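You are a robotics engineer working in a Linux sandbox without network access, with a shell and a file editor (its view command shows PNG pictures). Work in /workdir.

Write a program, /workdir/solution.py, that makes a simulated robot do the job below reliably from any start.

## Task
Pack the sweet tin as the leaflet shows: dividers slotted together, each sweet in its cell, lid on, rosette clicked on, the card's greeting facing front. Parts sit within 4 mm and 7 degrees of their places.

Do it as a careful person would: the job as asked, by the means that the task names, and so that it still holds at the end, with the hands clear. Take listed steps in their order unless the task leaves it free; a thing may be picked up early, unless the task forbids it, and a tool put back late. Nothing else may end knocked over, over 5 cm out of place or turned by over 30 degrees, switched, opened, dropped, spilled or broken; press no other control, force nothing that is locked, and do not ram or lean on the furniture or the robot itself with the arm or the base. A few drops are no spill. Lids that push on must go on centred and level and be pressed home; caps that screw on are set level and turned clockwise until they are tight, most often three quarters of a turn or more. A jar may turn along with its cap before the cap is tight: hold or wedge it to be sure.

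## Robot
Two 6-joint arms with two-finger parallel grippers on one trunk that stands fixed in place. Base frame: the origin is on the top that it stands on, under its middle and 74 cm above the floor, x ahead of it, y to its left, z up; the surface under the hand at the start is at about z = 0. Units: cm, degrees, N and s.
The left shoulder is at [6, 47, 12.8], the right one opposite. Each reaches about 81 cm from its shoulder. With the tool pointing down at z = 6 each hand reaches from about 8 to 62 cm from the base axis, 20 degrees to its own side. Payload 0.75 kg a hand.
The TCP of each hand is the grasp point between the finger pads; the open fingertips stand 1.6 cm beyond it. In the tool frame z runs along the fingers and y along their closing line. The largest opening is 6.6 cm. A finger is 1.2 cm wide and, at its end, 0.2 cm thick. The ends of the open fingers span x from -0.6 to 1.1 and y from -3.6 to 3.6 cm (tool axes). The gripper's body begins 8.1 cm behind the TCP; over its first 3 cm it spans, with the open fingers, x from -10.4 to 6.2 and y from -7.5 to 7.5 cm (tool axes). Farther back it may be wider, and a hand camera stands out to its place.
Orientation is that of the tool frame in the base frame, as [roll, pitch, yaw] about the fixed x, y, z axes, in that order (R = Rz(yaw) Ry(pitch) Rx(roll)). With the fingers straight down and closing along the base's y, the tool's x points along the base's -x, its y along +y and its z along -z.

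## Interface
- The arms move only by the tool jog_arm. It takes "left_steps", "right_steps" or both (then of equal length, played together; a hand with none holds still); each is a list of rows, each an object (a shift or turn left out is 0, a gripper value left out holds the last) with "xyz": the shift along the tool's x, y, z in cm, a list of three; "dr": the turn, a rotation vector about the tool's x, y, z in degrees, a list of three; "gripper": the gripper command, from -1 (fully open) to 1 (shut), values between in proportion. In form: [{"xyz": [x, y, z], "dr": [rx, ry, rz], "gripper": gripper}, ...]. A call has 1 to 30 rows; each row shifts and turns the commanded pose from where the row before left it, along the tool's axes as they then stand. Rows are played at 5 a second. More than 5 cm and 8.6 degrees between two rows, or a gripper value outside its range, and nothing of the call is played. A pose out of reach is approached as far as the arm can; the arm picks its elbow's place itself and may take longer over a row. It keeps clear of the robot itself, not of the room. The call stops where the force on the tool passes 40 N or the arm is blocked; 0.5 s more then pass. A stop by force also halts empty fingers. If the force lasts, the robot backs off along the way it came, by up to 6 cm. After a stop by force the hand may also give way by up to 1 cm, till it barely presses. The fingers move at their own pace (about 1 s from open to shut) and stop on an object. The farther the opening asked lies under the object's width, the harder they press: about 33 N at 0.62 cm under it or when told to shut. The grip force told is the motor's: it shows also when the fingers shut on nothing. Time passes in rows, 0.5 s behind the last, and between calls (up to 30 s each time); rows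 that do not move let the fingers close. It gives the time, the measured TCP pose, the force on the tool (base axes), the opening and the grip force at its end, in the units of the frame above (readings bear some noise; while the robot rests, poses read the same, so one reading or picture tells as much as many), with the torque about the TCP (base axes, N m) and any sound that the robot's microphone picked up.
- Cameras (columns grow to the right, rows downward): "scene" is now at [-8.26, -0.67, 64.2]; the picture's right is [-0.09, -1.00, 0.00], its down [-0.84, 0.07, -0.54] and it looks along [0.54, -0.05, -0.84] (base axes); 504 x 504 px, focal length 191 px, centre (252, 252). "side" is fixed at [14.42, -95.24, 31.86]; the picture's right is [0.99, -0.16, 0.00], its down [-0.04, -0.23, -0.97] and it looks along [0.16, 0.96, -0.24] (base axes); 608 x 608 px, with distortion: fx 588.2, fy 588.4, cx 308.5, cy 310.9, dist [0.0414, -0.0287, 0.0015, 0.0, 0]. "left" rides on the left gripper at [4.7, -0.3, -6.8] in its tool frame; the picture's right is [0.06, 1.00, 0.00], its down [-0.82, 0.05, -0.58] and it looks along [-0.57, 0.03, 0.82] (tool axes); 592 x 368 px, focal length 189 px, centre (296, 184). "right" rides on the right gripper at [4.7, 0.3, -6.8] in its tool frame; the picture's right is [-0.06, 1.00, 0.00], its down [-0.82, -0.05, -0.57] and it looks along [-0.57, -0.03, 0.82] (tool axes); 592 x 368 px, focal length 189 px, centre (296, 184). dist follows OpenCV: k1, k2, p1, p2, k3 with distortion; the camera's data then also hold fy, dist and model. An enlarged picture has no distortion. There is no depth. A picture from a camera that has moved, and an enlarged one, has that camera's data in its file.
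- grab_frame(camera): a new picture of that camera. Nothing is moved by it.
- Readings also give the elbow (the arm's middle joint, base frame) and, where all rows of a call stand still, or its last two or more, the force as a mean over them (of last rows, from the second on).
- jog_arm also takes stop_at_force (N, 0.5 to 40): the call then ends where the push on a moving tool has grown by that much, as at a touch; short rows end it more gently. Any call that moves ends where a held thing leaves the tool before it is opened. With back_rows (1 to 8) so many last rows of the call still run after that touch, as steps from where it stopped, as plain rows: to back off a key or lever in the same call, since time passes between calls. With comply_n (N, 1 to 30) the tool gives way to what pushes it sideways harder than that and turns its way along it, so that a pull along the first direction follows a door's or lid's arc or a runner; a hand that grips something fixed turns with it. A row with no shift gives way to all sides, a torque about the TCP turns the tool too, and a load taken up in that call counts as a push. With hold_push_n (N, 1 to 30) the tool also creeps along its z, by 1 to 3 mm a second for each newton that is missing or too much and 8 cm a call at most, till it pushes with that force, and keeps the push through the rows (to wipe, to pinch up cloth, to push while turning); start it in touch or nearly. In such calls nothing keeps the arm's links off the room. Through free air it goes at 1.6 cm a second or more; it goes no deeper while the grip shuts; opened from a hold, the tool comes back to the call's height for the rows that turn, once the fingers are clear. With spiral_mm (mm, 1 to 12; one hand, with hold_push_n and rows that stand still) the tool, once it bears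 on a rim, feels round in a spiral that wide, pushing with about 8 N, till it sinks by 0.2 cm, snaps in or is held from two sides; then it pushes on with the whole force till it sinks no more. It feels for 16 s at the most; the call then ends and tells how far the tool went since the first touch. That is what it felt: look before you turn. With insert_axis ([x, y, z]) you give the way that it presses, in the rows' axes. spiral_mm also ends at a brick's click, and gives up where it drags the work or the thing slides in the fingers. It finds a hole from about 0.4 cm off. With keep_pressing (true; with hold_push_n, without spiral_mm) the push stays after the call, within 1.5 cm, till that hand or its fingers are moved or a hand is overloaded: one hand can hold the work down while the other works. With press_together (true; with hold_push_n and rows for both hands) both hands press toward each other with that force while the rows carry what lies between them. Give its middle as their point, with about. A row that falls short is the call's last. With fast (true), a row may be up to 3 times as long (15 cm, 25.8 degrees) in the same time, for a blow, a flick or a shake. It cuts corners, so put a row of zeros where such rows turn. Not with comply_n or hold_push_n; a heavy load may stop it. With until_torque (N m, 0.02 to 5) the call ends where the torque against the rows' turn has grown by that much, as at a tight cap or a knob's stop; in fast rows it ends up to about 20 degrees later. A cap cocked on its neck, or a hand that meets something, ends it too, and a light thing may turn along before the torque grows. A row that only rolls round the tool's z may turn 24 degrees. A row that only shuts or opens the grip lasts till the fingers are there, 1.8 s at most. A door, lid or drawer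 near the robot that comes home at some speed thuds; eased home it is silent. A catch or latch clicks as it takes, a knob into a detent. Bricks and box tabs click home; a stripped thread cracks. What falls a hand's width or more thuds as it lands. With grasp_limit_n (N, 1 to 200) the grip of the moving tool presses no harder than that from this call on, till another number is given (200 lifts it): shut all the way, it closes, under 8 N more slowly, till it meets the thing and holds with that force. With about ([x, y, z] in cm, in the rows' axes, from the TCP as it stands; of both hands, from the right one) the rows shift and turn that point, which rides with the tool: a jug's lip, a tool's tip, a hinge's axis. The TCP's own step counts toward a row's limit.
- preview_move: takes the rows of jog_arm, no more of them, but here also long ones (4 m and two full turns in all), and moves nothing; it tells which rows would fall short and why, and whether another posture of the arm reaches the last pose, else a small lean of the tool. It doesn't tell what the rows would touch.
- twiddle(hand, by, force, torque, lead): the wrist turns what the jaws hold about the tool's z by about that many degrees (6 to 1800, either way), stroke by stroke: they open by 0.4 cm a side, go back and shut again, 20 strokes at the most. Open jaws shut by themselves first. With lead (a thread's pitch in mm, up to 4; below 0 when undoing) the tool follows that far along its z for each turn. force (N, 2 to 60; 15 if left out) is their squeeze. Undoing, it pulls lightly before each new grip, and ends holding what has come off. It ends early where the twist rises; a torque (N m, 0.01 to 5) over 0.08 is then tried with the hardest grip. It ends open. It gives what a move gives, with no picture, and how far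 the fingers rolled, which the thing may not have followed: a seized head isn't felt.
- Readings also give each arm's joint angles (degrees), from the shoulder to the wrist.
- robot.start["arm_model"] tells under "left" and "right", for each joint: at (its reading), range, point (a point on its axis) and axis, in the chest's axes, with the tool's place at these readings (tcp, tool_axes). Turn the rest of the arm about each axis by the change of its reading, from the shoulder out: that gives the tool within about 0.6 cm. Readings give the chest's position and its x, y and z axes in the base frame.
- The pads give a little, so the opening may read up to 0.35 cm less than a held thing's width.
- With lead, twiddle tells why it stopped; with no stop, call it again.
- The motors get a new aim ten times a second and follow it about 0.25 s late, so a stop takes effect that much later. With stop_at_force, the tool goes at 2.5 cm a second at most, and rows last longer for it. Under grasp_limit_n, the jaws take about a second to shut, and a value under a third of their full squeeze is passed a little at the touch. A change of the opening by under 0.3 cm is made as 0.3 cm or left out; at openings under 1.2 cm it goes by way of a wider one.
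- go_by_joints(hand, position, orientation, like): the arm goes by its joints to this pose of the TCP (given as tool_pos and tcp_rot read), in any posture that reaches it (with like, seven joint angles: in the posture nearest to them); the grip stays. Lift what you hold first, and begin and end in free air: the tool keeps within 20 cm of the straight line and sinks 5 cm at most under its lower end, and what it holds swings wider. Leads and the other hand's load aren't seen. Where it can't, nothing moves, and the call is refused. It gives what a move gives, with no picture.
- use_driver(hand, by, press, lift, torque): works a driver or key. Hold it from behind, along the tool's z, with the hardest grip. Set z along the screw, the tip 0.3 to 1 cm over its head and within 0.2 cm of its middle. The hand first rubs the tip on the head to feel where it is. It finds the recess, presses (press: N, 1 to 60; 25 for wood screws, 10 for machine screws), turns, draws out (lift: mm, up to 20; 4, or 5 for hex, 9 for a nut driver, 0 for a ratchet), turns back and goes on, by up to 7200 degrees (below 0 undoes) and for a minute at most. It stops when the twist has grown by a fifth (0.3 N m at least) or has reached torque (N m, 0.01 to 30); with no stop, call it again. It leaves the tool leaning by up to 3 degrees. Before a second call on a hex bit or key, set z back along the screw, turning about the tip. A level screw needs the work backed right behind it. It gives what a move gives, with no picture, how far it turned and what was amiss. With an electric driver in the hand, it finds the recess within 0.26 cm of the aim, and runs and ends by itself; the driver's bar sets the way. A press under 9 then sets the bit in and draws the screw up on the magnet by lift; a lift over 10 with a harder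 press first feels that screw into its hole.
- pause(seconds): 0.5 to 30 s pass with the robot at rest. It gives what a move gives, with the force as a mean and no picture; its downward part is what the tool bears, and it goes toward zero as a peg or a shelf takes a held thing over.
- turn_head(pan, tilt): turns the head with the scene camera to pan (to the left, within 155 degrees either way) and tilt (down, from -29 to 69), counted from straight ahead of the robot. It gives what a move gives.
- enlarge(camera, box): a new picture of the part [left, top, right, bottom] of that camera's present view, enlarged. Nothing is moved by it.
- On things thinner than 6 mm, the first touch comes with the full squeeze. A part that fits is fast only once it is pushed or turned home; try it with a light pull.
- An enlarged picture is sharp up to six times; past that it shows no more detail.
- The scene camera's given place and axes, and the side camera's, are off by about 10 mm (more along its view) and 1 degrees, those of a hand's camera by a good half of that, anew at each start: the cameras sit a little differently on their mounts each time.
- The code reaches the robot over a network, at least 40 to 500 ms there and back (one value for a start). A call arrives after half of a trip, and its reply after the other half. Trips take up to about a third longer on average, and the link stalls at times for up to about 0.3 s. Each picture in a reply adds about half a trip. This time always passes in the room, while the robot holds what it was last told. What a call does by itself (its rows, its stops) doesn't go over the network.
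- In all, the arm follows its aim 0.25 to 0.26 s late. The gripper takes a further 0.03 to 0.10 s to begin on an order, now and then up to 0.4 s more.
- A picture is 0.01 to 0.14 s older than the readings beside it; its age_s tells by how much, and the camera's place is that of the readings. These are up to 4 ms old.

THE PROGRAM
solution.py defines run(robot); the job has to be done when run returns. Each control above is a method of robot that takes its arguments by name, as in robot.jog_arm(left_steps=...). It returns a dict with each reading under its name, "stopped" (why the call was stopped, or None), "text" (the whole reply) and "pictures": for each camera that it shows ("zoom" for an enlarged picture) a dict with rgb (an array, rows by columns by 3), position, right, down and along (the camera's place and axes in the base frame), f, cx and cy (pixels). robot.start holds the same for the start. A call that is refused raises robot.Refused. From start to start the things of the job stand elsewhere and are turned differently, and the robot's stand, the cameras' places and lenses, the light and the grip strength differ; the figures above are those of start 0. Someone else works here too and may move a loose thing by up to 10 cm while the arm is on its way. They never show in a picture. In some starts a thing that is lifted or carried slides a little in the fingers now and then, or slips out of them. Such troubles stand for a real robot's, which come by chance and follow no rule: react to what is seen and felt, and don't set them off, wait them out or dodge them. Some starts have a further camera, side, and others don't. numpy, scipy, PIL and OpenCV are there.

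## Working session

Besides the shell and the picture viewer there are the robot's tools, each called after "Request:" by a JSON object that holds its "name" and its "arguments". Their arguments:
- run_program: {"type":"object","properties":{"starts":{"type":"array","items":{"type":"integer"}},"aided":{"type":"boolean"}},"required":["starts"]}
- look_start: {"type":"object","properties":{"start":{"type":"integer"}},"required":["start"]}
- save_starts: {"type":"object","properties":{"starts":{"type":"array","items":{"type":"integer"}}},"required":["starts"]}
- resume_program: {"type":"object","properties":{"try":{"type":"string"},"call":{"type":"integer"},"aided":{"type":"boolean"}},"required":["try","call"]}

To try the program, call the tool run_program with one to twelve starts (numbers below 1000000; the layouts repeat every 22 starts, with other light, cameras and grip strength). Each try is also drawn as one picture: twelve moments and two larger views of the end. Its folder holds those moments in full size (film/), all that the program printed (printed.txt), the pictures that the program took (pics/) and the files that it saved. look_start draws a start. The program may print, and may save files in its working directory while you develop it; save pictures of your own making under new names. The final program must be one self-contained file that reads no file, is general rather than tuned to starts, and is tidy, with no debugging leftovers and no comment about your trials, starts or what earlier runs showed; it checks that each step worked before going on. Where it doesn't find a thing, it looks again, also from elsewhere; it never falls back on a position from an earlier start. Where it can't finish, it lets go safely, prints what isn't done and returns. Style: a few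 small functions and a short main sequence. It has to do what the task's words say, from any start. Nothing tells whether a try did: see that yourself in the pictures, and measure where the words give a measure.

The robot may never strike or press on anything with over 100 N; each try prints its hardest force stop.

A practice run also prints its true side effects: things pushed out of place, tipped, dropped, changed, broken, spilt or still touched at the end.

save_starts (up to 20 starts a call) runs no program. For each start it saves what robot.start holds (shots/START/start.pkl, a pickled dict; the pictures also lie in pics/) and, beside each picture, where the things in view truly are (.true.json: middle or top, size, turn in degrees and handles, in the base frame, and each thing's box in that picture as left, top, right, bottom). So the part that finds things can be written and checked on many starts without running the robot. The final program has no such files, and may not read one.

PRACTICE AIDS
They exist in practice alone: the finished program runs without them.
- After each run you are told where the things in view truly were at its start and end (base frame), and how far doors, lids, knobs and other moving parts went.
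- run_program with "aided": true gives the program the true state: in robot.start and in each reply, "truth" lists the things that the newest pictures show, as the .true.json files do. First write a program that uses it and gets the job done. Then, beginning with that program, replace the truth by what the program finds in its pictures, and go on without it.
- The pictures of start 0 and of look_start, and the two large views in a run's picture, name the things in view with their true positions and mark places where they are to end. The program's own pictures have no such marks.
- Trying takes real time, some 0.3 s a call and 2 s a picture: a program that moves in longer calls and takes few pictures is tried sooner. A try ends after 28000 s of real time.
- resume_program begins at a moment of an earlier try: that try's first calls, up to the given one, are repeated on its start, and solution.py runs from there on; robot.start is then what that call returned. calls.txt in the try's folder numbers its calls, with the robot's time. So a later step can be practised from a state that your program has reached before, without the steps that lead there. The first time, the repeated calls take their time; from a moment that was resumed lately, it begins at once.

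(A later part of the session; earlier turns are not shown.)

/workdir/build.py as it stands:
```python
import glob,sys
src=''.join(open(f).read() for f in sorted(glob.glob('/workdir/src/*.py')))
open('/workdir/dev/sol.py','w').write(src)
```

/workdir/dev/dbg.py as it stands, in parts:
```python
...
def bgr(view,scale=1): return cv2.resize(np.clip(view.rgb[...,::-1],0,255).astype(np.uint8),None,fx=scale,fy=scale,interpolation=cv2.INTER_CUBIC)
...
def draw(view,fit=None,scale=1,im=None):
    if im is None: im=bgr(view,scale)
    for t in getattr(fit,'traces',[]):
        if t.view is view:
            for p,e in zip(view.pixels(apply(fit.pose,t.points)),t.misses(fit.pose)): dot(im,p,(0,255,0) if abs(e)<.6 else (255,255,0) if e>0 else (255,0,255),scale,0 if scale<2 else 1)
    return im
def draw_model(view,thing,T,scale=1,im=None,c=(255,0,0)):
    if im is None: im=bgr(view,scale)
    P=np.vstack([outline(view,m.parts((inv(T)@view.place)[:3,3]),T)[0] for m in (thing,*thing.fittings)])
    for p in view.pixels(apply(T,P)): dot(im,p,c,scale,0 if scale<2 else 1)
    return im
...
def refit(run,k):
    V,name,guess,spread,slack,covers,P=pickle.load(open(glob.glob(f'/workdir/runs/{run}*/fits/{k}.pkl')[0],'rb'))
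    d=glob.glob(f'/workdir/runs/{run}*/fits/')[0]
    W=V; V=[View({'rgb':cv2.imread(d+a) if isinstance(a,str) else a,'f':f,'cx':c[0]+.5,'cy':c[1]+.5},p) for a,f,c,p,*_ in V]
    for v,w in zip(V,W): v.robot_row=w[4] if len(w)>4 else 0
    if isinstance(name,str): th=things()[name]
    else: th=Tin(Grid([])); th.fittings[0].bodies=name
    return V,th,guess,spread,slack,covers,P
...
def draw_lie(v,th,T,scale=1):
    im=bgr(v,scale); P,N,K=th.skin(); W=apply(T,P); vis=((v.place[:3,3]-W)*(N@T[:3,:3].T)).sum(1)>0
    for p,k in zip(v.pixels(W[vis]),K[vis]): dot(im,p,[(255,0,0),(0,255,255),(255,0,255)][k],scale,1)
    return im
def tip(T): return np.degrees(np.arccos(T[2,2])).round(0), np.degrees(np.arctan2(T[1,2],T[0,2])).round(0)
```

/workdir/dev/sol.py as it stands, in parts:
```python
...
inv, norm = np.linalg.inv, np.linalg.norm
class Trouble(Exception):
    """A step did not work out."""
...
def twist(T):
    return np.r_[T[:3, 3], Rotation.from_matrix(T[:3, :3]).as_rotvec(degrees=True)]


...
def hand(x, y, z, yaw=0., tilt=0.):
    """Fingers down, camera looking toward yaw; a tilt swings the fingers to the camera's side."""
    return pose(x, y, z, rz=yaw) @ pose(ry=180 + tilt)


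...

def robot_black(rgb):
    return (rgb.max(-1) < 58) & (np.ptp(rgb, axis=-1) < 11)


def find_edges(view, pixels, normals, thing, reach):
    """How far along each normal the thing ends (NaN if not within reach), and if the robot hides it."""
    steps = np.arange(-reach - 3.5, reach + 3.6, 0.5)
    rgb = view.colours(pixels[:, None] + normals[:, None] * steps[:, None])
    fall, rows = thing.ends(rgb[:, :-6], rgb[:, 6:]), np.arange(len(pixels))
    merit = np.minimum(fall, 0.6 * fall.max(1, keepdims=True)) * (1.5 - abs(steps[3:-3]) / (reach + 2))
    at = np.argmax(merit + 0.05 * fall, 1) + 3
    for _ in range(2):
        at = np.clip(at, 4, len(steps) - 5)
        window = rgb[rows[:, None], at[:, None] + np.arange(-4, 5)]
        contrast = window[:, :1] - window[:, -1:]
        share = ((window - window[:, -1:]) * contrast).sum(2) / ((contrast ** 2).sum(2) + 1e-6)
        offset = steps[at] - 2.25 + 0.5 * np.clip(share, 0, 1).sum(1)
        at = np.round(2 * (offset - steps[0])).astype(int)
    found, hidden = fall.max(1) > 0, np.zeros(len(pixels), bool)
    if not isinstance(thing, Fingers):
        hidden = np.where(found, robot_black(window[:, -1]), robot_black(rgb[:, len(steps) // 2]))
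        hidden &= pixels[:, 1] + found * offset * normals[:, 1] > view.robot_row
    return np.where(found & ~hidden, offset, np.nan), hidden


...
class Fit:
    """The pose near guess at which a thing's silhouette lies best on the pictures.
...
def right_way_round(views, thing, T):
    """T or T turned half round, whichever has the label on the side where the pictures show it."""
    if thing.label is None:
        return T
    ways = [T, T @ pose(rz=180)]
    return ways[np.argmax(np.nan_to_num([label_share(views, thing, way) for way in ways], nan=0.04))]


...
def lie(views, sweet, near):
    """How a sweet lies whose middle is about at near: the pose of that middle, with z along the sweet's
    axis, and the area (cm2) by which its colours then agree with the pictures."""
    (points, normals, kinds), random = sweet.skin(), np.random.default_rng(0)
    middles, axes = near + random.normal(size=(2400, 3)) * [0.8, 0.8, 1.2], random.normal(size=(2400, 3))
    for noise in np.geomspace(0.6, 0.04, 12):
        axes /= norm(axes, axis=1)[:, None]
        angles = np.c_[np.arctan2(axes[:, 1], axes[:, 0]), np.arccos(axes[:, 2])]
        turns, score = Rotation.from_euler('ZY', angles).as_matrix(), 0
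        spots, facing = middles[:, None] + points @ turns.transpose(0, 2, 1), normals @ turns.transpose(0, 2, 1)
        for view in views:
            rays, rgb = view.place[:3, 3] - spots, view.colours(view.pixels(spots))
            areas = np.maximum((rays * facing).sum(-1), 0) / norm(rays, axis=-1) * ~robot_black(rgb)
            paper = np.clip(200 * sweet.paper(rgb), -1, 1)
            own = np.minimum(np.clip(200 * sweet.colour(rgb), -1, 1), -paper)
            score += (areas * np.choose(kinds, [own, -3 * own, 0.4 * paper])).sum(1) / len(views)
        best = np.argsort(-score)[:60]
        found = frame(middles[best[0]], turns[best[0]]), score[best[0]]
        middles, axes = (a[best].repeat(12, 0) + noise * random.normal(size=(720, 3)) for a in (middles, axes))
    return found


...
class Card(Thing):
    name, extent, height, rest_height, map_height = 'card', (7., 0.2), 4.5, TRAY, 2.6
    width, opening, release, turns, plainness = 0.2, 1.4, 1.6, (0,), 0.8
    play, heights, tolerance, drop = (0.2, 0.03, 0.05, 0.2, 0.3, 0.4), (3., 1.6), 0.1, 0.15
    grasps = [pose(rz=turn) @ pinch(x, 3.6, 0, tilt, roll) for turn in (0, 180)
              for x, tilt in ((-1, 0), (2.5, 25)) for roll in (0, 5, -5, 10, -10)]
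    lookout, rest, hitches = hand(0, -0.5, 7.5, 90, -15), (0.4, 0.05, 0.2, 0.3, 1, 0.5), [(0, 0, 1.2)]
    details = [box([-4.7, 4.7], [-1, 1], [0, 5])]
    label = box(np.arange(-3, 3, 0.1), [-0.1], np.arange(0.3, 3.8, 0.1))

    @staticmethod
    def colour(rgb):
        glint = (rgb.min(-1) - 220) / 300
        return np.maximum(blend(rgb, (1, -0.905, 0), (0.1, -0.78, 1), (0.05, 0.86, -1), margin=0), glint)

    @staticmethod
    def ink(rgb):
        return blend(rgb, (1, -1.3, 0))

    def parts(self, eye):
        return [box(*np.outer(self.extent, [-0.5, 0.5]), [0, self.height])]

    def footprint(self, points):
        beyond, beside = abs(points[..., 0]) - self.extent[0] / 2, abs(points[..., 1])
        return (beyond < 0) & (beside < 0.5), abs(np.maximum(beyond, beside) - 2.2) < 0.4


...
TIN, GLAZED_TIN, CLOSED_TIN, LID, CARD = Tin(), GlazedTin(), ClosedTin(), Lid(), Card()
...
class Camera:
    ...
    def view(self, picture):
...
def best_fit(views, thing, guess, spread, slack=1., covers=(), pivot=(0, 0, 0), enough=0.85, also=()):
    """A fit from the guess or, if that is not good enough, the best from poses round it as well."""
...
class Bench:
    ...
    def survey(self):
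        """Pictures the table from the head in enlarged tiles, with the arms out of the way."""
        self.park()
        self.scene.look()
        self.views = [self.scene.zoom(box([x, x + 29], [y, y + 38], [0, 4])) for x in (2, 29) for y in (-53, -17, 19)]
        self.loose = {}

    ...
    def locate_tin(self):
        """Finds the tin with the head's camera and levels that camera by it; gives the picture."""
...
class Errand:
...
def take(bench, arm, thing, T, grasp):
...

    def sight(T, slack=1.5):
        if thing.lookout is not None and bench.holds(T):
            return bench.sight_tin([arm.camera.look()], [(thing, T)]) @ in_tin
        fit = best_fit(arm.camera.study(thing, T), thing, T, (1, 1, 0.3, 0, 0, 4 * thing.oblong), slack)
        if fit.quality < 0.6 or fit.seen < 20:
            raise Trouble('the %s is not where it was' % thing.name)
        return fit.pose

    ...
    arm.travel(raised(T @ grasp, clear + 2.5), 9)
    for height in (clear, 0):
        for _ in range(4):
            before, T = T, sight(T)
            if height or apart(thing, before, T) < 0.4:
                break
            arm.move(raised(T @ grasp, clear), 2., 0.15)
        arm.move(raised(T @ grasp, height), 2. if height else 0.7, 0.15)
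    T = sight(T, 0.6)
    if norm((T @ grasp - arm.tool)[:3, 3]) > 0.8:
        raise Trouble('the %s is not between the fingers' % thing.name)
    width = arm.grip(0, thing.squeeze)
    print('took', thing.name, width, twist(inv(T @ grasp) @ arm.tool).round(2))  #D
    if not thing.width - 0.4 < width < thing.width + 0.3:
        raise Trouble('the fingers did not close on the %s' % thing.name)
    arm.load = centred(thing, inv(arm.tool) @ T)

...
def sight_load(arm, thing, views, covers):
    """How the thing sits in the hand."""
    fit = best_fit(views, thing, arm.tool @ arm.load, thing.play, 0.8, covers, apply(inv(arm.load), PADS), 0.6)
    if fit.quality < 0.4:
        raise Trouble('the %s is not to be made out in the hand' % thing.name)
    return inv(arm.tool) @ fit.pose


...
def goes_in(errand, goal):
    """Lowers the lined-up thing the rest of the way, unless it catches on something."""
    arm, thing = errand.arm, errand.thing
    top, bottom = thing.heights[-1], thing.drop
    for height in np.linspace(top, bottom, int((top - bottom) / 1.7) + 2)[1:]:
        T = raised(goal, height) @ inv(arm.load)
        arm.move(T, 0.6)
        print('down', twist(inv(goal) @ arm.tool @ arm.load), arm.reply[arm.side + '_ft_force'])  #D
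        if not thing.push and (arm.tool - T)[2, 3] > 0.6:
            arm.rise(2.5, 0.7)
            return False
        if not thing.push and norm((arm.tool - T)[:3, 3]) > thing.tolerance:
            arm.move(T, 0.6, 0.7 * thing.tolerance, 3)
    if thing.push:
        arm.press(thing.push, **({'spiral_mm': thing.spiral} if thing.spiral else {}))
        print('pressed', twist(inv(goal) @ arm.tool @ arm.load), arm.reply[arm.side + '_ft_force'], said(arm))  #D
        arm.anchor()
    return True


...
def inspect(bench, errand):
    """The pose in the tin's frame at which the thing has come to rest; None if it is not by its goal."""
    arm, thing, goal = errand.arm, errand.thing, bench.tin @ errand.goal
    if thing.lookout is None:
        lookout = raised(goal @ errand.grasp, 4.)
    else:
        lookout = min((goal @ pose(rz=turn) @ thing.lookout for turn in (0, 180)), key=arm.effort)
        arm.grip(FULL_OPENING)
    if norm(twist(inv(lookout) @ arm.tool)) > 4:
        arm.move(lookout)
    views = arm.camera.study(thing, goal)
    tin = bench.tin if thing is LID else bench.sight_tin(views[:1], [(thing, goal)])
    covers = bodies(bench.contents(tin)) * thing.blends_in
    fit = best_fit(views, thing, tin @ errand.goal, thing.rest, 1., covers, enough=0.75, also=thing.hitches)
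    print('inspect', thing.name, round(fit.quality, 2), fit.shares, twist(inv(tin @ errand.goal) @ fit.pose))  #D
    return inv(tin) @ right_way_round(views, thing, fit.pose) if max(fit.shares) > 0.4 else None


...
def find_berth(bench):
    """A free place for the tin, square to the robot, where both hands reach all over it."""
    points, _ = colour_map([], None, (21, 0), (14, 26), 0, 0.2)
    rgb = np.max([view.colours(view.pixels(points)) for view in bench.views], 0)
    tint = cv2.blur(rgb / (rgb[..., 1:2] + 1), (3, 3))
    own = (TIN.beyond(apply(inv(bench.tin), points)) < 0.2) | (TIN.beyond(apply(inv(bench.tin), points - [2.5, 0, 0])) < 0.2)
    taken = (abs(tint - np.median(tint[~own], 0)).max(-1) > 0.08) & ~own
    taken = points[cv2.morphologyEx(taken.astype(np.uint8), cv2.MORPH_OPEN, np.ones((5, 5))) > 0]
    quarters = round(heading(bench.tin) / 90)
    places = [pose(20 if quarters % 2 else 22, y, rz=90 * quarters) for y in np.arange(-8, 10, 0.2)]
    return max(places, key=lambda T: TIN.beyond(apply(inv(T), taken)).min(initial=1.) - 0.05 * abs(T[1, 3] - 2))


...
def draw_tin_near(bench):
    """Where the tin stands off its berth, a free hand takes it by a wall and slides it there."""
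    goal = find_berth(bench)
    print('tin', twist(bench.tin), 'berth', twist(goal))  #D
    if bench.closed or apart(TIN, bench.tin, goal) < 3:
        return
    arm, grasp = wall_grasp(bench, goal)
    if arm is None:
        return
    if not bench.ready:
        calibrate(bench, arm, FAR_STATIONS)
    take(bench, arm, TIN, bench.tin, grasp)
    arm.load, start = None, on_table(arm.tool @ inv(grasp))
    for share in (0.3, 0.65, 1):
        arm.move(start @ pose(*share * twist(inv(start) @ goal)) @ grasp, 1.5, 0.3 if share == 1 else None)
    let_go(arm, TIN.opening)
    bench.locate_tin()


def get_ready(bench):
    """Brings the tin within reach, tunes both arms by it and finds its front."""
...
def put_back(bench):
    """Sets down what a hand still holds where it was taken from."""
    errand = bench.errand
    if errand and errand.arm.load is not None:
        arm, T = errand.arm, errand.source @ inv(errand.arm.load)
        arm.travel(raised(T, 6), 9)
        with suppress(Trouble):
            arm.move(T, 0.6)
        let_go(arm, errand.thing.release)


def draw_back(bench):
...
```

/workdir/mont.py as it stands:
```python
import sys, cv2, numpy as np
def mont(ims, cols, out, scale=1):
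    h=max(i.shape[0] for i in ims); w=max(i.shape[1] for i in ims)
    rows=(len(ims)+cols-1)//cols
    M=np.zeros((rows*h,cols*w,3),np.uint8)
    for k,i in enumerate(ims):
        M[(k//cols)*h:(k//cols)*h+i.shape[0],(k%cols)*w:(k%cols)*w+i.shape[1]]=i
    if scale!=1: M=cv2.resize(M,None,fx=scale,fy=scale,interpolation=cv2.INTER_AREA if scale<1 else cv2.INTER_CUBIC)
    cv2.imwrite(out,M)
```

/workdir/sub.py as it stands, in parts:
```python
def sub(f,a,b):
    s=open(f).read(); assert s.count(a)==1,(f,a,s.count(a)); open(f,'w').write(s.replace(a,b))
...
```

```bash
cd /workdir && cat dev/dbg.py && cat dev/exp.py && cat sub.py scan.py && tail -60 runs/036_start25/printed.txt | grep -v '^$' | cut -c1-200 | head -5; grep -v '^$' runs/036_start25/printed.txt | awk '/STATE s19/{f=1} f' | cut -c1-220 | head -70
```

```text
from sol import *
import pickle, json, glob, sys
sys.path.insert(0,'/workdir')
from mont import mont
np.set_printoptions(precision=2,suppress=True,linewidth=180)
def bgr(view,scale=1): return cv2.resize(np.clip(view.rgb[...,::-1],0,255).astype(np.uint8),None,fx=scale,fy=scale,interpolation=cv2.INTER_CUBIC)
def dot(im,p,c,scale,r=1): cv2.circle(im,tuple(np.round((p+.5)*scale-.5).astype(int).tolist()),r,c,-1)
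def draw(view,fit=None,scale=1,im=None):
    if im is None: im=bgr(view,scale)
    for t in getattr(fit,'traces',[]):
        if t.view is view:
            for p,e in zip(view.pixels(apply(fit.pose,t.points)),t.misses(fit.pose)): dot(im,p,(0,255,0) if abs(e)<.6 else (255,255,0) if e>0 else (255,0,255),scale,0 if scale<2 else 1)
    return im
def draw_model(view,thing,T,scale=1,im=None,c=(255,0,0)):
    if im is None: im=bgr(view,scale)
    P=np.vstack([outline(view,m.parts((inv(T)@view.place)[:3,3]),T)[0] for m in (thing,*thing.fittings)])
    for p in view.pixels(apply(T,P)): dot(im,p,c,scale,0 if scale<2 else 1)
    return im
def truth(n):
    T={}
    for f in glob.glob(f'/workdir/shots/{n%22}/pics/*.true.json'):
        for t in json.load(open(f))['things']: T[(t['name'],tuple(t['centre']))]=t
    return list(T.values())
def load(run): return pickle.load(open(glob.glob(f'/workdir/runs/{run}*/log.pkl')[0],'rb'))
def scene_views(n):
    log=load(f'007_start{n}'); P=[list(r['pictures'].values())[0] for k,_,r,_ in log if k in('grab_frame','enlarge')]
    S=Camera(None); V=[S.view(p) for p in P]
    c=search(V[:1],TIN,(30,0),(22,25),cell=.3); S.balance(V[0],c[0]); V=[S.view(p) for p in P]
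    f=Fit(V[1:],TIN,c[0],FREE,1.5); S.levelling=on_table(f.pose)@inv(f.pose)
    return [S.view(p) for p in P],on_table(f.pose),f
def sdf(view,parts,T,px):
    out=[]
    for p in parts:
        c=in_front(apply(inv(view.place)@T,p))
        if len(c)<3: continue
        a=view.project(c); a=a[cv2.convexHull(a.astype(np.float32),returnPoints=False)[:,0]]
        d=np.roll(a,-1,0)-a; n=d[:,::-1]*[1,-1]/(norm(d,axis=1)[:,None]+1e-9)
        out.append((px@n.T-(a*n).sum(1)).max(1))
    return np.min(out,0)
def shape_fit(groups,make,p0,spread,rounds=4,slack=.6,ps=.3):
    """groups: list of [views, pose]"""
    p0=np.array(p0,float); p=p0.copy(); n=len(p); T0=[g[1] for g in groups]; X=np.zeros((len(groups),6))
    for it in range(rounds):
        th=make(*p); data=[]; fits=[]
        for g,(V,T) in enumerate(groups):
            T=T0[g]@pose(*X[g]); f=Fit(V,th,T,np.zeros(6),slack); fits.append(f)
            for v in V:
                P,N=outline(v,th.parts((inv(T)@v.place)[:3,3]),T); u=th.shows(P,(inv(T)@v.place)[:3,3]); P,N=P[u],N[u]
                if len(P)==0: continue
                px=v.pixels(apply(T,P)); off,_=find_edges(v,px,N,th,max(3,int(slack/2**it*v.f/norm((inv(T)@v.place)[:3,3])))); ok=np.isfinite(off)
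                data.append((g,v,(px+N*off[:,None])[ok]))
        def fun(z):
            th=make(*(p0+z[:n])); return np.concatenate([sdf(v,th.parts((inv(T0[g])@v.place)[:3,3]),T0[g]@pose(*z[n+6*g:n+6*g+6]),px) for g,v,px in data])
        z,A=least_squares(fun,np.r_[p-p0,X.ravel()],np.r_[np.ones(n)*ps,np.tile(np.maximum(spread,1e-3),len(groups))],max(1.5,8/2**it),4)
        p=p0+z[:n]; X=z[n:].reshape(-1,6); r=fun(z)
    print('shape',np.round(p,3).tolist(),len(r),(abs(r)<1.5).mean().round(2),r[abs(r)<1.5].std().round(2))
    return make(*p),[T@pose(*x) for T,x in zip(T0,X)]
def mosaics():
    for d in sorted(glob.glob('/workdir/runs/014_*')+glob.glob('/workdir/runs/007_*'),key=lambda d:int(d.split('start')[1])):
        log=pickle.load(open(d+'/log.pkl','rb'))
        yield int(d.split('start')[1]),[list(r['pictures'].values())[0] for k,_,r,_ in log if k in('grab_frame','enlarge')],d
import sol, os
TR={'n':0,'on':True}
def keep(v):
    if not hasattr(v,'file') or not os.path.exists(f'fits/{v.file}'):
        TR['v']=TR.get('v',0)+1; v.file=f"v{TR['v']}.png"; cv2.imwrite('fits/'+v.file,v.rgb.round().clip(0,255).astype(np.uint8),[cv2.IMWRITE_PNG_COMPRESSION,1])
    return v.file,v.f,v.centre,v.place,v.robot_row
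def note(f,views,thing,guess,spread,slack=1.,covers=(),pivot=(0,0,0),enough=0,also=()):
    if not TR['on'] or isinstance(thing,Fingers): return
    TR['n']+=1; os.makedirs('fits',exist_ok=True)
    if len(views)<=3: print(f"  #{TR['n']} {thing.name} q{f.quality:.2f} w{min(f.shares):.2f} n{f.seen} d",twist(inv(guess)@f.pose))
    elif f.quality>.5: print(f"  #{TR['n']} scene {thing.name} q{f.quality:.2f} n{f.seen}",twist(f.pose)[[0,1,2,5]])
    pickle.dump(([keep(v) for v in views],thing.name if not thing.fittings else thing.fittings[0].bodies,guess,spread,slack,list(covers),pivot),open(f"fits/{TR['n']}.pkl",'wb'))
def trace():
    init,best=sol.Fit.__init__,sol.best_fit
    def new(self,*a,**k):
        init(self,*a,**k); note(self,*a,**k)
    def newbest(*a,**k):
        on=TR['on']; TR['on']=False
        try: f=best(*a,**k)
        finally: TR['on']=on
        note(f,*a,**k); return f
    sol.Fit.__init__=new; sol.best_fit=newbest
def checkpoints(robot):
    persist=sol.persist
    def new(bench,*a):
        persist(bench,*a); views=bench.views; bench.views=[]; loose=bench.loose; bench.loose={}
        W=[(c,c.wide) for c in (bench.scene,*[x.camera for x in bench.arms])]
        for c,_ in W: c.wide=None
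        save_state(robot,bench,'s%d'%len(bench.packed)); bench.views=views; bench.loose=loose
        for c,w in W: c.wide=w
        sys.stdout.flush()
    sol.persist=new
def go_on(robot,run,k):
    call=int([l for l in open(glob.glob(f'/workdir/runs/{run}*/printed.txt')[0]) if l.startswith(f'STATE s{k} ')][0].split()[3])
    b=load_state(robot,run,f's{k}',call)
    for a in b.arms: a.take(robot.jog_arm(left_steps=[{}]))
    return b
def things(): return {t.name:t for t in (TIN,GLAZED_TIN,CLOSED_TIN,LID,CARD,LONG,SHORT,ROSETTE,*SWEETS.values())}
def refit(run,k):
    V,name,guess,spread,slack,covers,P=pickle.load(open(glob.glob(f'/workdir/runs/{run}*/fits/{k}.pkl')[0],'rb'))
    d=glob.glob(f'/workdir/runs/{run}*/fits/')[0]
    W=V; V=[View({'rgb':cv2.imread(d+a) if isinstance(a,str) else a,'f':f,'cx':c[0]+.5,'cy':c[1]+.5},p) for a,f,c,p,*_ in V]
    for v,w in zip(V,W): v.robot_row=w[4] if len(w)>4 else 0
    if isinstance(name,str): th=things()[name]
    else: th=Tin(Grid([])); th.fittings[0].bodies=name
    return V,th,guess,spread,slack,covers,P
def show(run,ks,cols=3,scale=1,out='/workdir/v/a.png'):
    ims=[]
    for k in ks:
        a=refit(run,k); f=best_fit(*a)
        for v in a[0]:
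            im=draw_model(v,a[1],f.pose,scale); im=draw(v,f,scale,im); cv2.putText(im,f'{k} q{f.quality:.2f}',(5,15),0,.5,(0,255,255)); ims.append(im)
    mont(ims,cols,out)
def save_state(robot,bench,tag,**extra):
    objs=[bench,bench.scene,*bench.arms,*[a.camera for a in bench.arms]]
    for o in objs: o.robot=None
    pickle.dump((bench,extra,TR['n']),open(f'state_{tag}.pkl','wb'))
    for o in objs: o.robot=robot
    print('STATE',tag,'call',len(robot.log)-1+TR.get('base',0),'time',max(a.reply['time'] for a in bench.arms))
def load_state(robot,run,tag,call=0):
    TR['base']=call
    bench,extra,n=pickle.load(open(glob.glob(f'/workdir/runs/{run}*/state_{tag}.pkl')[0],'rb'))
    for o in [bench,bench.scene,*bench.arms,*[a.camera for a in bench.arms]]: o.robot=robot
    T=things(); bench.packed=[(T[t.name],p) for t,p in bench.packed]; bench.loose={T[t.name]:v for t,v in bench.loose.items()}
    for a in bench.arms: a.load=getattr(a,'load',None); a.command=None
    bench.ready=getattr(bench,'ready',True); bench.tried=[]; bench.errand=getattr(bench,'errand',None)
    if bench.errand: bench.errand.thing=T[bench.errand.thing.name]
    return bench
def basin(run,k,amp,n=10,spread=None,slack=None):
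    V,th,g,sp,sl,cv,pv=refit(run,k); rng=np.random.default_rng(0)
    sp=sp if spread is None else spread; sl=slack or sl
    f0=Fit(V,th,g,sp,sl,cv,pv); print(k,th.name,'q%.2f'%f0.quality,f0.seen,twist(inv(g)@f0.pose),f0.doubt)
    F=[Fit(V,th,f0.pose@pose(*rng.uniform(-1,1,6)*amp),sp,sl,cv,pv) for _ in range(n)]
    print('   ',' '.join(f'{f.quality*100:.0f}:{apart(th,f.pose,f0.pose):.2f}' for f in F))
import functools
@functools.lru_cache(None)
def pic_files(run):
    F=sorted([f for f in glob.glob(f'/workdir/runs/{run}*/pics/*.png') if '/000_' not in f],key=lambda f:int(f.split('/')[-1].split('_')[0]))
    K=[i for i,l in enumerate(load(run)) if l[0] in('grab_frame','enlarge')]
    return dict(zip(K,F))
def pic(run,call):
    f=pic_files(run)[call]
    p=json.load(open(f[:-4]+'.json')); p['rgb']=cv2.imread(f)[...,::-1]; return p
def draw_lie(v,th,T,scale=1):
    im=bgr(v,scale); P,N,K=th.skin(); W=apply(T,P); vis=((v.place[:3,3]-W)*(N@T[:3,:3].T)).sum(1)>0
    for p,k in zip(v.pixels(W[vis]),K[vis]): dot(im,p,[(255,0,0),(0,255,255),(255,0,255)][k],scale,1)
    return im
def tip(T): return np.degrees(np.arccos(T[2,2])).round(0), np.degrees(np.arctan2(T[1,2],T[0,2])).round(0)
from dbg import *
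def main(robot):
    trace(); checkpoints(robot)
    sol.run(robot)
    print('\n'*400)
def sub(f,a,b):
    s=open(f).read(); assert s.count(a)==1,(f,a,s.count(a)); open(f,'w').write(s.replace(a,b))
G,A,V,D,C,B,J=['/workdir/src/%s.py'%n for n in 'a_geometry b_arm c_vision d_things e_cameras f_bench g_job'.split()]
import re,glob,numpy as np,sys
for f in sorted(glob.glob(f'runs/{sys.argv[1]}*/printed.txt')):
    L=open(f).read().split('\n'); out=[]; last=None; st=''
    for i,l in enumerate(L):
        if l.startswith('STATE'): st=l.split()[1]
        if l.startswith('stage'):
            m=re.search(r'#(\d+) (.*) q([\d.]+).* d \[(.*)\]',L[i-1])
            if m and 'tin' not in m[2]:
                d=np.array(m[4].split(),float)
                if abs(d[:3]).max()>.14 and 'divider' not in m[2] or abs(d[2])>.15: out.append(f' {st}  slide? {m[1]} {m[2]} q{m[3]} {l[:7]} {d}')
        if l.startswith('TROUBLE') and l!=last: out.append(f' {st} {l[8:90]} | {L[i-1].strip()[:70]}')
        if l.startswith('TROUBLE'): last=l
        if l.startswith('inspect'):
            d=np.array(re.findall(r'\[([^\]]*)\]',l)[-1].split(),float)
            if np.hypot(*d[:2])>.24 or abs(d[2])>.25 or np.abs(d[3:]).max()>2: out.append(f' {st} {l}')
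    print(f,sum(l.startswith('took') for l in L),st); print('\n'.join(out))
STATE s19 call 913 time 1380.0
  #363 scene card q1.08 n140 [ 25.21 -37.46   0.29  89.5 ]
  #364 scene card q1.06 n139 [ 25.22 -37.47   0.28 -90.49]
  #365 scene card q0.51 n141 [26.39 -7.74  0.41 20.73]
  #366 scene card q0.56 n141 [26.51 -7.77  0.34 21.2 ]
  #367 scene card q0.57 n77 [55.4  10.42  0.18 89.74]
  #368 scene card q0.60 n77 [55.48 10.39  0.1  89.74]
  #371 scene card q0.56 n77 [54.16  6.38  0.49 90.33]
  #372 scene card q0.59 n77 [54.13  6.36  0.52 90.42]
  #377 scene card q0.54 n112 [55.15 18.56  0.43 89.98]
  #378 scene card q0.56 n111 [55.2  18.45  0.39 90.15]
  #381 scene card q0.53 n93 [55.09 15.74  0.49 90.38]
plan card right 3.19 [ 25.22 -37.47   0.28   0.    -0.   -90.49] [22.21  8.72  4.8   0.    0.    0.38] [  38.69   -7.62 -174.52]
  #383 card q1.22 w0.79 n230 d [-0.21 -0.43  0.55  0.   -0.    0.09]
  #384 card q1.13 w0.81 n261 d [ 0.02 -0.   -0.06  0.   -0.    0.2 ]
  #385 card q1.10 w0.66 n254 d [-0.04  0.05 -0.35  0.   -0.   -0.29]
took card 0.06 [ 0.1   0.14 -0.42 -0.33 -0.37  0.14]
  #386 closed tin q0.84 w0.43 n184 d [ 0.11 -0.04  0.05 -0.3  -0.28 -0.06]
  #387 card q0.00 w0.00 n17 d [ 0.  0.  0. -0. -0.  0.]
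TROUBLE the card is not to be made out in the hand
  #388 closed tin q0.96 w0.89 n499 d [ 0.23  0.3   0.22 -0.05  0.56  0.42]
tin [22.1   2.58  0.    0.    0.    0.42] berth [22.   2.6  0.   0.   0.   0. ]
  #389 closed tin q0.84 w0.34 n179 d [ 0.31 -0.08  0.1  -0.08 -0.17 -0.19]
  #390 card q0.41 w0.23 n32 d [-0.12 -0.17  0.01 -0.03 -0.03 -1.74]
stage 0 miss [-0.72 -0.12  0.16 -0.06  0.27 -1.7 ] held [ -0.99   0.17  -5.76 -37.97  -0.63 174.22]
  #391 closed tin q0.76 w0.39 n189 d [-0.05 -0.01  0.05 -0.28 -0.19 -0.05]
  #392 card q0.00 w0.00 n16 d [ 0.01  0.07 -0.01 -0.07  0.01  0.03]
TROUBLE the card is not to be made out in the hand
  #393 closed tin q0.93 w0.88 n493 d [ 0.53  0.3  -0.01 -0.02 -0.02  0.43]
tin [22.1   2.58  0.    0.    0.    0.43] berth [22.   2.6  0.   0.   0.   0. ]
  #394 closed tin q0.79 w0.30 n184 d [ 0.2  -0.09  0.04 -0.56 -0.15 -0.25]
TROUBLE the tin is not where it was
  #395 closed tin q0.92 w0.88 n493 d [ 0.53  0.3  -0.    0.   -0.01  0.43]
tin [22.11  2.57  0.    0.    0.    0.43] berth [22.   2.6  0.   0.   0.   0. ]
  #396 closed tin q0.73 w0.29 n182 d [ 0.29 -0.08  0.09 -0.24 -0.15 -0.27]
TROUBLE the tin is not where it was
  #397 closed tin q0.94 w0.88 n493 d [ 0.53  0.3   0.   -0.    0.01  0.43]
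tin [22.1   2.58  0.    0.    0.    0.43] berth [22.   2.6  0.   0.   0.   0. ]
  #398 closed tin q0.63 w0.32 n173 d [ 0.28 -0.09  0.09 -0.22 -0.18 -0.21]
TROUBLE the tin is not where it was
  #399 closed tin q0.94 w0.88 n493 d [0.53 0.3  0.   0.01 0.01 0.43]
tin [22.1   2.58  0.    0.    0.    0.43] berth [22.   2.6  0.   0.   0.   0. ]
  #400 closed tin q0.68 w0.37 n181 d [ 0.24 -0.11  0.02 -0.5  -0.15 -0.26]
  #401 card q0.00 w0.00 n18 d [ 0.31  0.07 -0.01 -0.12  0.01 -0.06]
TROUBLE the card is not to be made out in the hand
Not done, as the card is not to be made out in the hand: card
```

```bash
cd /workdir && cat > /tmp/t.py <<'E'
import sys; sys.path.insert(0,'dev')
from dbg import *
ims=[]
for k in (385,386,387,394):
    a=refit('036_start25',k); f=best_fit(*a)
    for v in a[0][:1 if k!=387 else 2]:
        im=draw_model(v,a[1],f.pose); im=draw(v,f,1,im); ims.append(im)
mont(ims[:6],2,'v/a.png')
E
python /tmp/t.py
```

```text
(no output)
```

View /workdir/v/a.png

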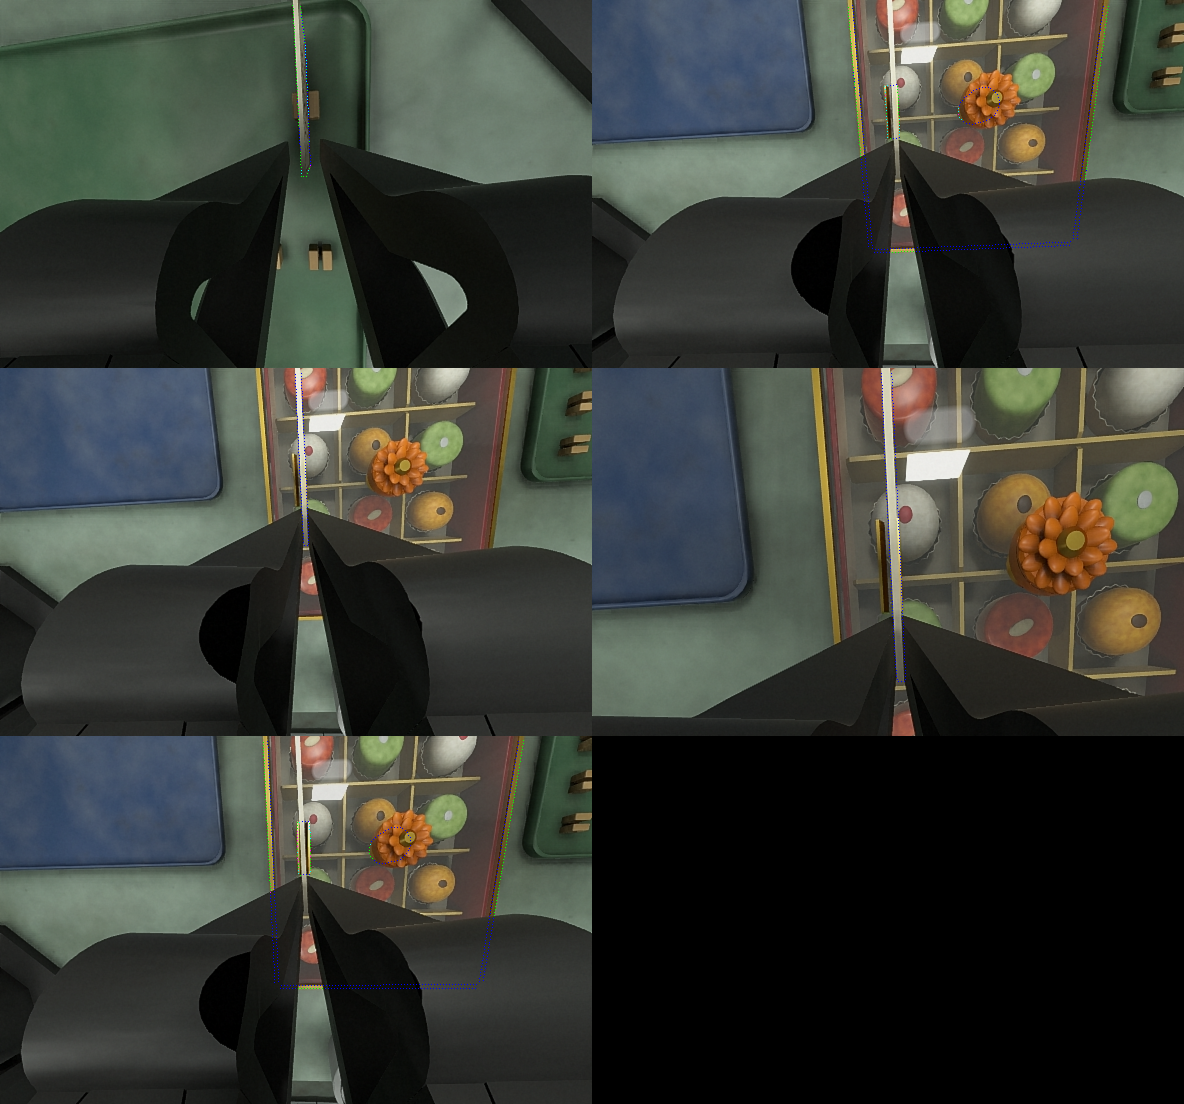

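```bash
cd /workdir && cat > /tmp/e.py <<'E'
import sys; sys.path.insert(0,'/workdir')
from sub import *
sub(V,"""def robot_black(rgb):
    return (rgb.max(-1) < 58) &""","""def robot_black(rgb, level=58):
    return (rgb.max(-1) < level) &""")
sub(V,"robot_black(rgb[:, len(steps) // 2]))","robot_black(rgb[:, len(steps) // 2], 100))")
sub(B,"""    return inv(tin) @ right_way_round(views, thing, fit.pose) if max(fit.shares) > 0.4 else None""",
"""    found = right_way_round(views, thing, fit.pose) if thing is CARD else fit.pose
    return inv(tin) @ found if max(fit.shares) > 0.4 else None""")
sub(B,'''    """How the thing sits in the hand."""''','''    """How the thing sits in the hand; as before, if that is not to be made out."""''')
sub(B,"""    if fit.quality < 0.4:
        raise Trouble('the %s is not to be made out in the hand' % thing.name)
    return inv(arm.tool) @ fit.pose""","""    return inv(arm.tool) @ fit.pose if fit.quality > 0.4 and fit.seen > 40 else arm.load""")
sub(B,"def sight(T, slack=1.5):","def sight(T, slack=1.5, sag=0.3):")
sub(B,"(1, 1, 0.3, 0, 0, 4 * thing.oblong), slack)","(1, 1, sag, 0, 0, 4 * thing.oblong), slack)")
sub(B,"T = sight(T, 0.6)","T = sight(T, 0.6, 0.03 if thing is CARD else 0.3)")
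sub(B,"(arm.tool - T)[2, 3] > 0.6:","(arm.tool - T)[2, 3] > 0.5:")
sub(D,"width, opening, release, turns, plainness = 0.2, 1.4, 1.6, (0,), 0.8","width, opening, release, turns, plainness, blends_in = 0.2, 1.4, 1.6, (0,), 0.8, False")
sub(J,"0.05 * abs(T[1, 3] - 2))","0.05 * abs(T[1, 3] - 2 * (quarters % 2 == 0)))")
sub(J,"""                bench.locate_tin()
                bench.survey()
                draw_tin_near(bench)
            return step""","""                with suppress(Trouble):
                    bench.locate_tin()
                bench.survey()
                draw_tin_near(bench)
            return step""")
E
python /tmp/e.py && python build.py && cat > /tmp/t.py <<'E'
import sys; sys.path.insert(0,'dev')
from dbg import *
for k in (386,389,394,396,398,400):
    a=refit('036_start25',k); f=Fit(*a); print(k,f.quality,f.shares,twist(inv(a[2])@f.pose))
for k in (387,390,392,401):
    V,th,g,sp,sl,cv,pv=refit('036_start25',k); f=best_fit(V,th,g,sp,sl,[],pv,0.6); print(k,f.quality,f.shares,f.seen,twist(inv(g)@f.pose),f.doubt)
E
python /tmp/t.py; grep -h '^down' runs/03[56]*/printed.txt | sed 's/\[/ /g;s/\]/ /g' | awk '{print $4}' | sort -n | awk '{a[NR]=$1} END{print NR; for(i=1;i<=NR;i+=int(NR/25)) printf "%s ",a[i]; print a[NR]}'
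```

```text
386 0.9711497619409843 [0.84 0.92] [ 0.12 -0.04  0.04 -0.33 -0.28 -0.06]
389 0.9583066899571129 [0.74 0.93] [ 0.31 -0.08  0.1  -0.09 -0.15 -0.21]
394 0.9096024862202619 [0.74 0.87] [ 0.2  -0.09  0.04 -0.59 -0.12 -0.28]
396 0.8584569658703012 [0.71 0.81] [ 0.3  -0.08  0.09 -0.22 -0.17 -0.22]
398 0.768226747174332 [0.68 0.71] [ 0.3  -0.08  0.11 -0.1  -0.15 -0.23]
400 0.7701095361050685 [0.81 0.69] [ 0.24 -0.11  0.02 -0.56 -0.13 -0.27]
387 0.45772592408987045 [0.71 0.31] 297 [-0.21 -0.01  0.01 -0.05 -0.01  0.05] [0.03 0.02 0.15 0.34 0.9  0.36]
390 0.403364439137304 [0.5  0.28] 294 [-0.12 -0.03 -0.01  0.32  0.02 -2.27] [0.03 0.03 0.15 0.31 0.9  0.4 ]
392 0.44110619095992465 [0.42 0.32] 302 [-0.31  0.13 -0.02  0.07  0.02 -0.85] [0.03 0.02 0.15 0.29 0.9  0.32]
401 0.4837918666480202 [0.5  0.35] 287 [ 0.32  0.13 -0.02 -0.05  0.01 -0.78] [0.03 0.02 0.15 0.29 0.9  0.29]
187
-0.11 -0.04 -0.01 0.02 0.04 0.06 0.08 0.12 0.13 0.14 0.18 0.26 0.93 1.09 1.36 1.41 1.45 1.47 1.49 1.51 1.54 1.56 1.57 1.59 1.61 1.67 1.74 2.
```

```bash
cd /workdir && cat > /tmp/e.py <<'E'
import sys; sys.path.insert(0,'/workdir')
from sub import *
sub(D,"width, opening, release, turns, plainness, blends_in = 0.2, 1.4, 1.6, (0,), 0.8, False","width, opening, release, turns, plainness = 0.2, 1.4, 1.6, (0,), 0.8")
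E
python /tmp/e.py && python build.py && cat > /tmp/t.py <<'E'
import sys; sys.path.insert(0,'dev')
from dbg import *
ims=[]
for k in (401,433,465,571):
    V,th,g,*_=refit('036_start0',k); print(k,th.name,twist(g),twist(V[0].place))
    ims+= [bgr(v) for v in V]
mont(ims,2,'v/a.png')
E
python /tmp/t.py; grep -n 'TROUBLE' runs/034_start0/printed.txt | head -20
```

```text
401 coconut laddoo [ 23.38   2.96   1.09   0.    -0.   -30.  ] [ 19.59   4.58  16.97 134.43  83.04  19.34]
433 coconut laddoo [ 23.38   2.96   1.09   0.    -0.   -30.  ] [ 19.82   4.68  17.09 134.52  83.12  19.24]
465 coconut laddoo [23.38  2.96  1.1   0.   -0.    0.  ] [ 19.39   2.7   16.9  110.3  117.59  26.84]
571 coconut laddoo [ 23.37   2.96   1.1   -0.    -0.   150.  ] [  27.98   -0.6    15.19   71.3  -131.31  -54.04]
75:TROUBLE the long divider does not line up
423:TROUBLE the tin is not where it was
426:TROUBLE the left arm fell short: stopped in row 12 (left hand): the held thing left the tool; the commanded pose is now the measured one
446:TROUBLE the tin is not where it was
456:TROUBLE the tin is not where it was
466:TROUBLE the tin is not where it was
476:TROUBLE the tin is not where it was
```

View /workdir/v/a.png

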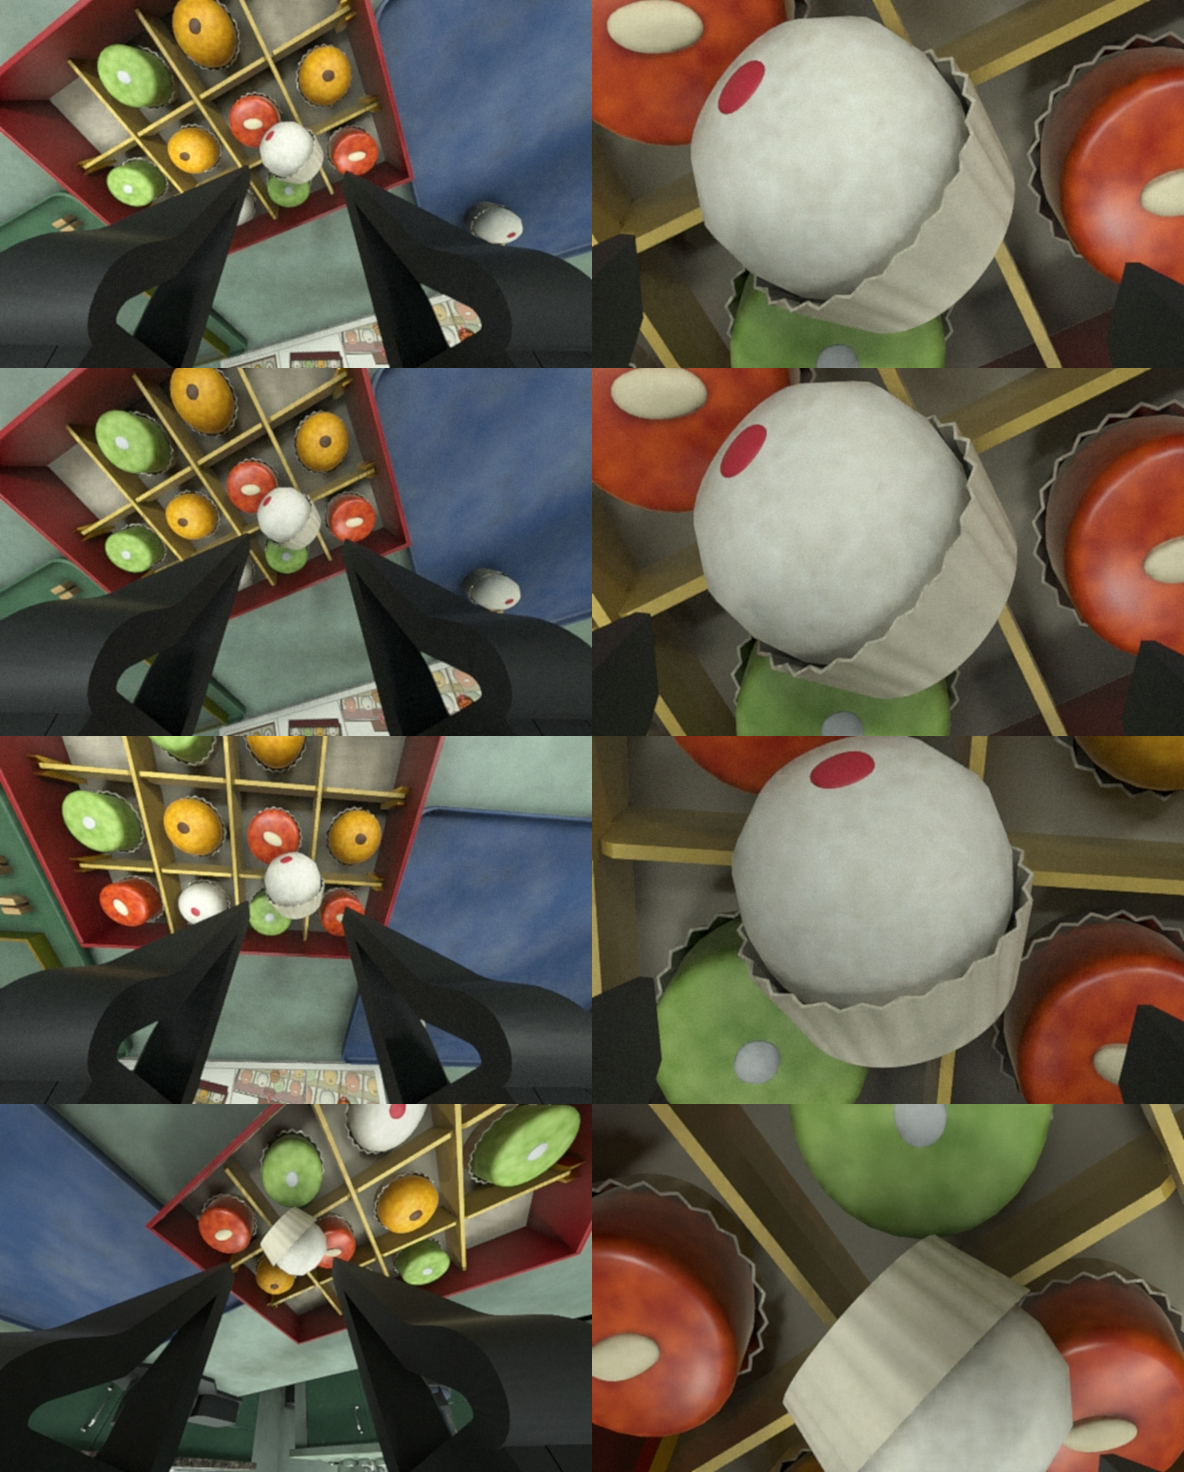

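```bash
cd /workdir && cat > /tmp/e.py <<'E'
import sys; sys.path.insert(0,'/workdir')
from sub import *
sub(V,"""            areas = np.maximum((rays * facing).sum(-1), 0) / norm(rays, axis=-1) * ~robot_black(rgb)
""","""            areas = np.maximum((rays * facing).sum(-1), 0) / norm(rays, axis=-1) ** 3 * ~robot_black(rgb)
            areas *= norm(view.place[:3, 3] - near) ** 2
""")
E
python /tmp/e.py && python build.py && cat > /tmp/t.py <<'E'
import sys,time; sys.path.insert(0,'dev')
from dbg import *
A=[refit('036_start0',k) for k in (401,465,497,529,571)]; th=A[0][1]
W=[a[0][0] for a in A]; Z=[a[0][1] for a in A]
for w in W: print(twist(w.place))
for S in ([0],[1],[4],[0,4],[1,4],[0,1,4],[0,2,3]):
    t=time.time(); T,s=lie([W[i] for i in S],th,np.array([23.3,3,3.5])); print(S,T[:3,3],tip(T),round(s,2),round(time.time()-t,1))
T,s=lie([W[i] for i in (0,1,4)],th,np.array([23.3,3,3.5]))
mont([draw_lie(v,th,T) for v in (Z[0],Z[1],Z[3],Z[4])],2,'v/a.png')
E
python /tmp/t.py
```

```text
[ 19.59   4.58  16.97 134.43  83.04  19.34]
[ 19.39   2.7   16.9  110.3  117.59  26.84]
[ 21.     2.53  17.52 116.45 123.53  17.84]
[ 21.08   3.87  17.53 142.32  87.75  13.23]
[  27.98   -0.6    15.19   71.3  -131.31  -54.04]
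[0] [22.26  2.86  5.  ] (np.float64(64.0), np.float64(-160.0)) 11.88 1.4
[1] [22.26  2.85  5.17] (np.float64(64.0), np.float64(-159.0)) 12.58 1.3
[4] [22.81  2.81  5.49] (np.float64(72.0), np.float64(-179.0)) 7.53 1.3
[0, 4] [22.32  2.8   4.93] (np.float64(67.0), np.float64(-166.0)) 9.24 2.5
[1, 4] [22.33  2.84  4.89] (np.float64(69.0), np.float64(-168.0)) 9.47 2.5
[0, 1, 4] [22.27  2.87  5.13] (np.float64(64.0), np.float64(-162.0)) 10.23 3.7
[0, 2, 3] [22.27  2.85  5.02] (np.float64(63.0), np.float64(-160.0)) 11.48 3.8
```

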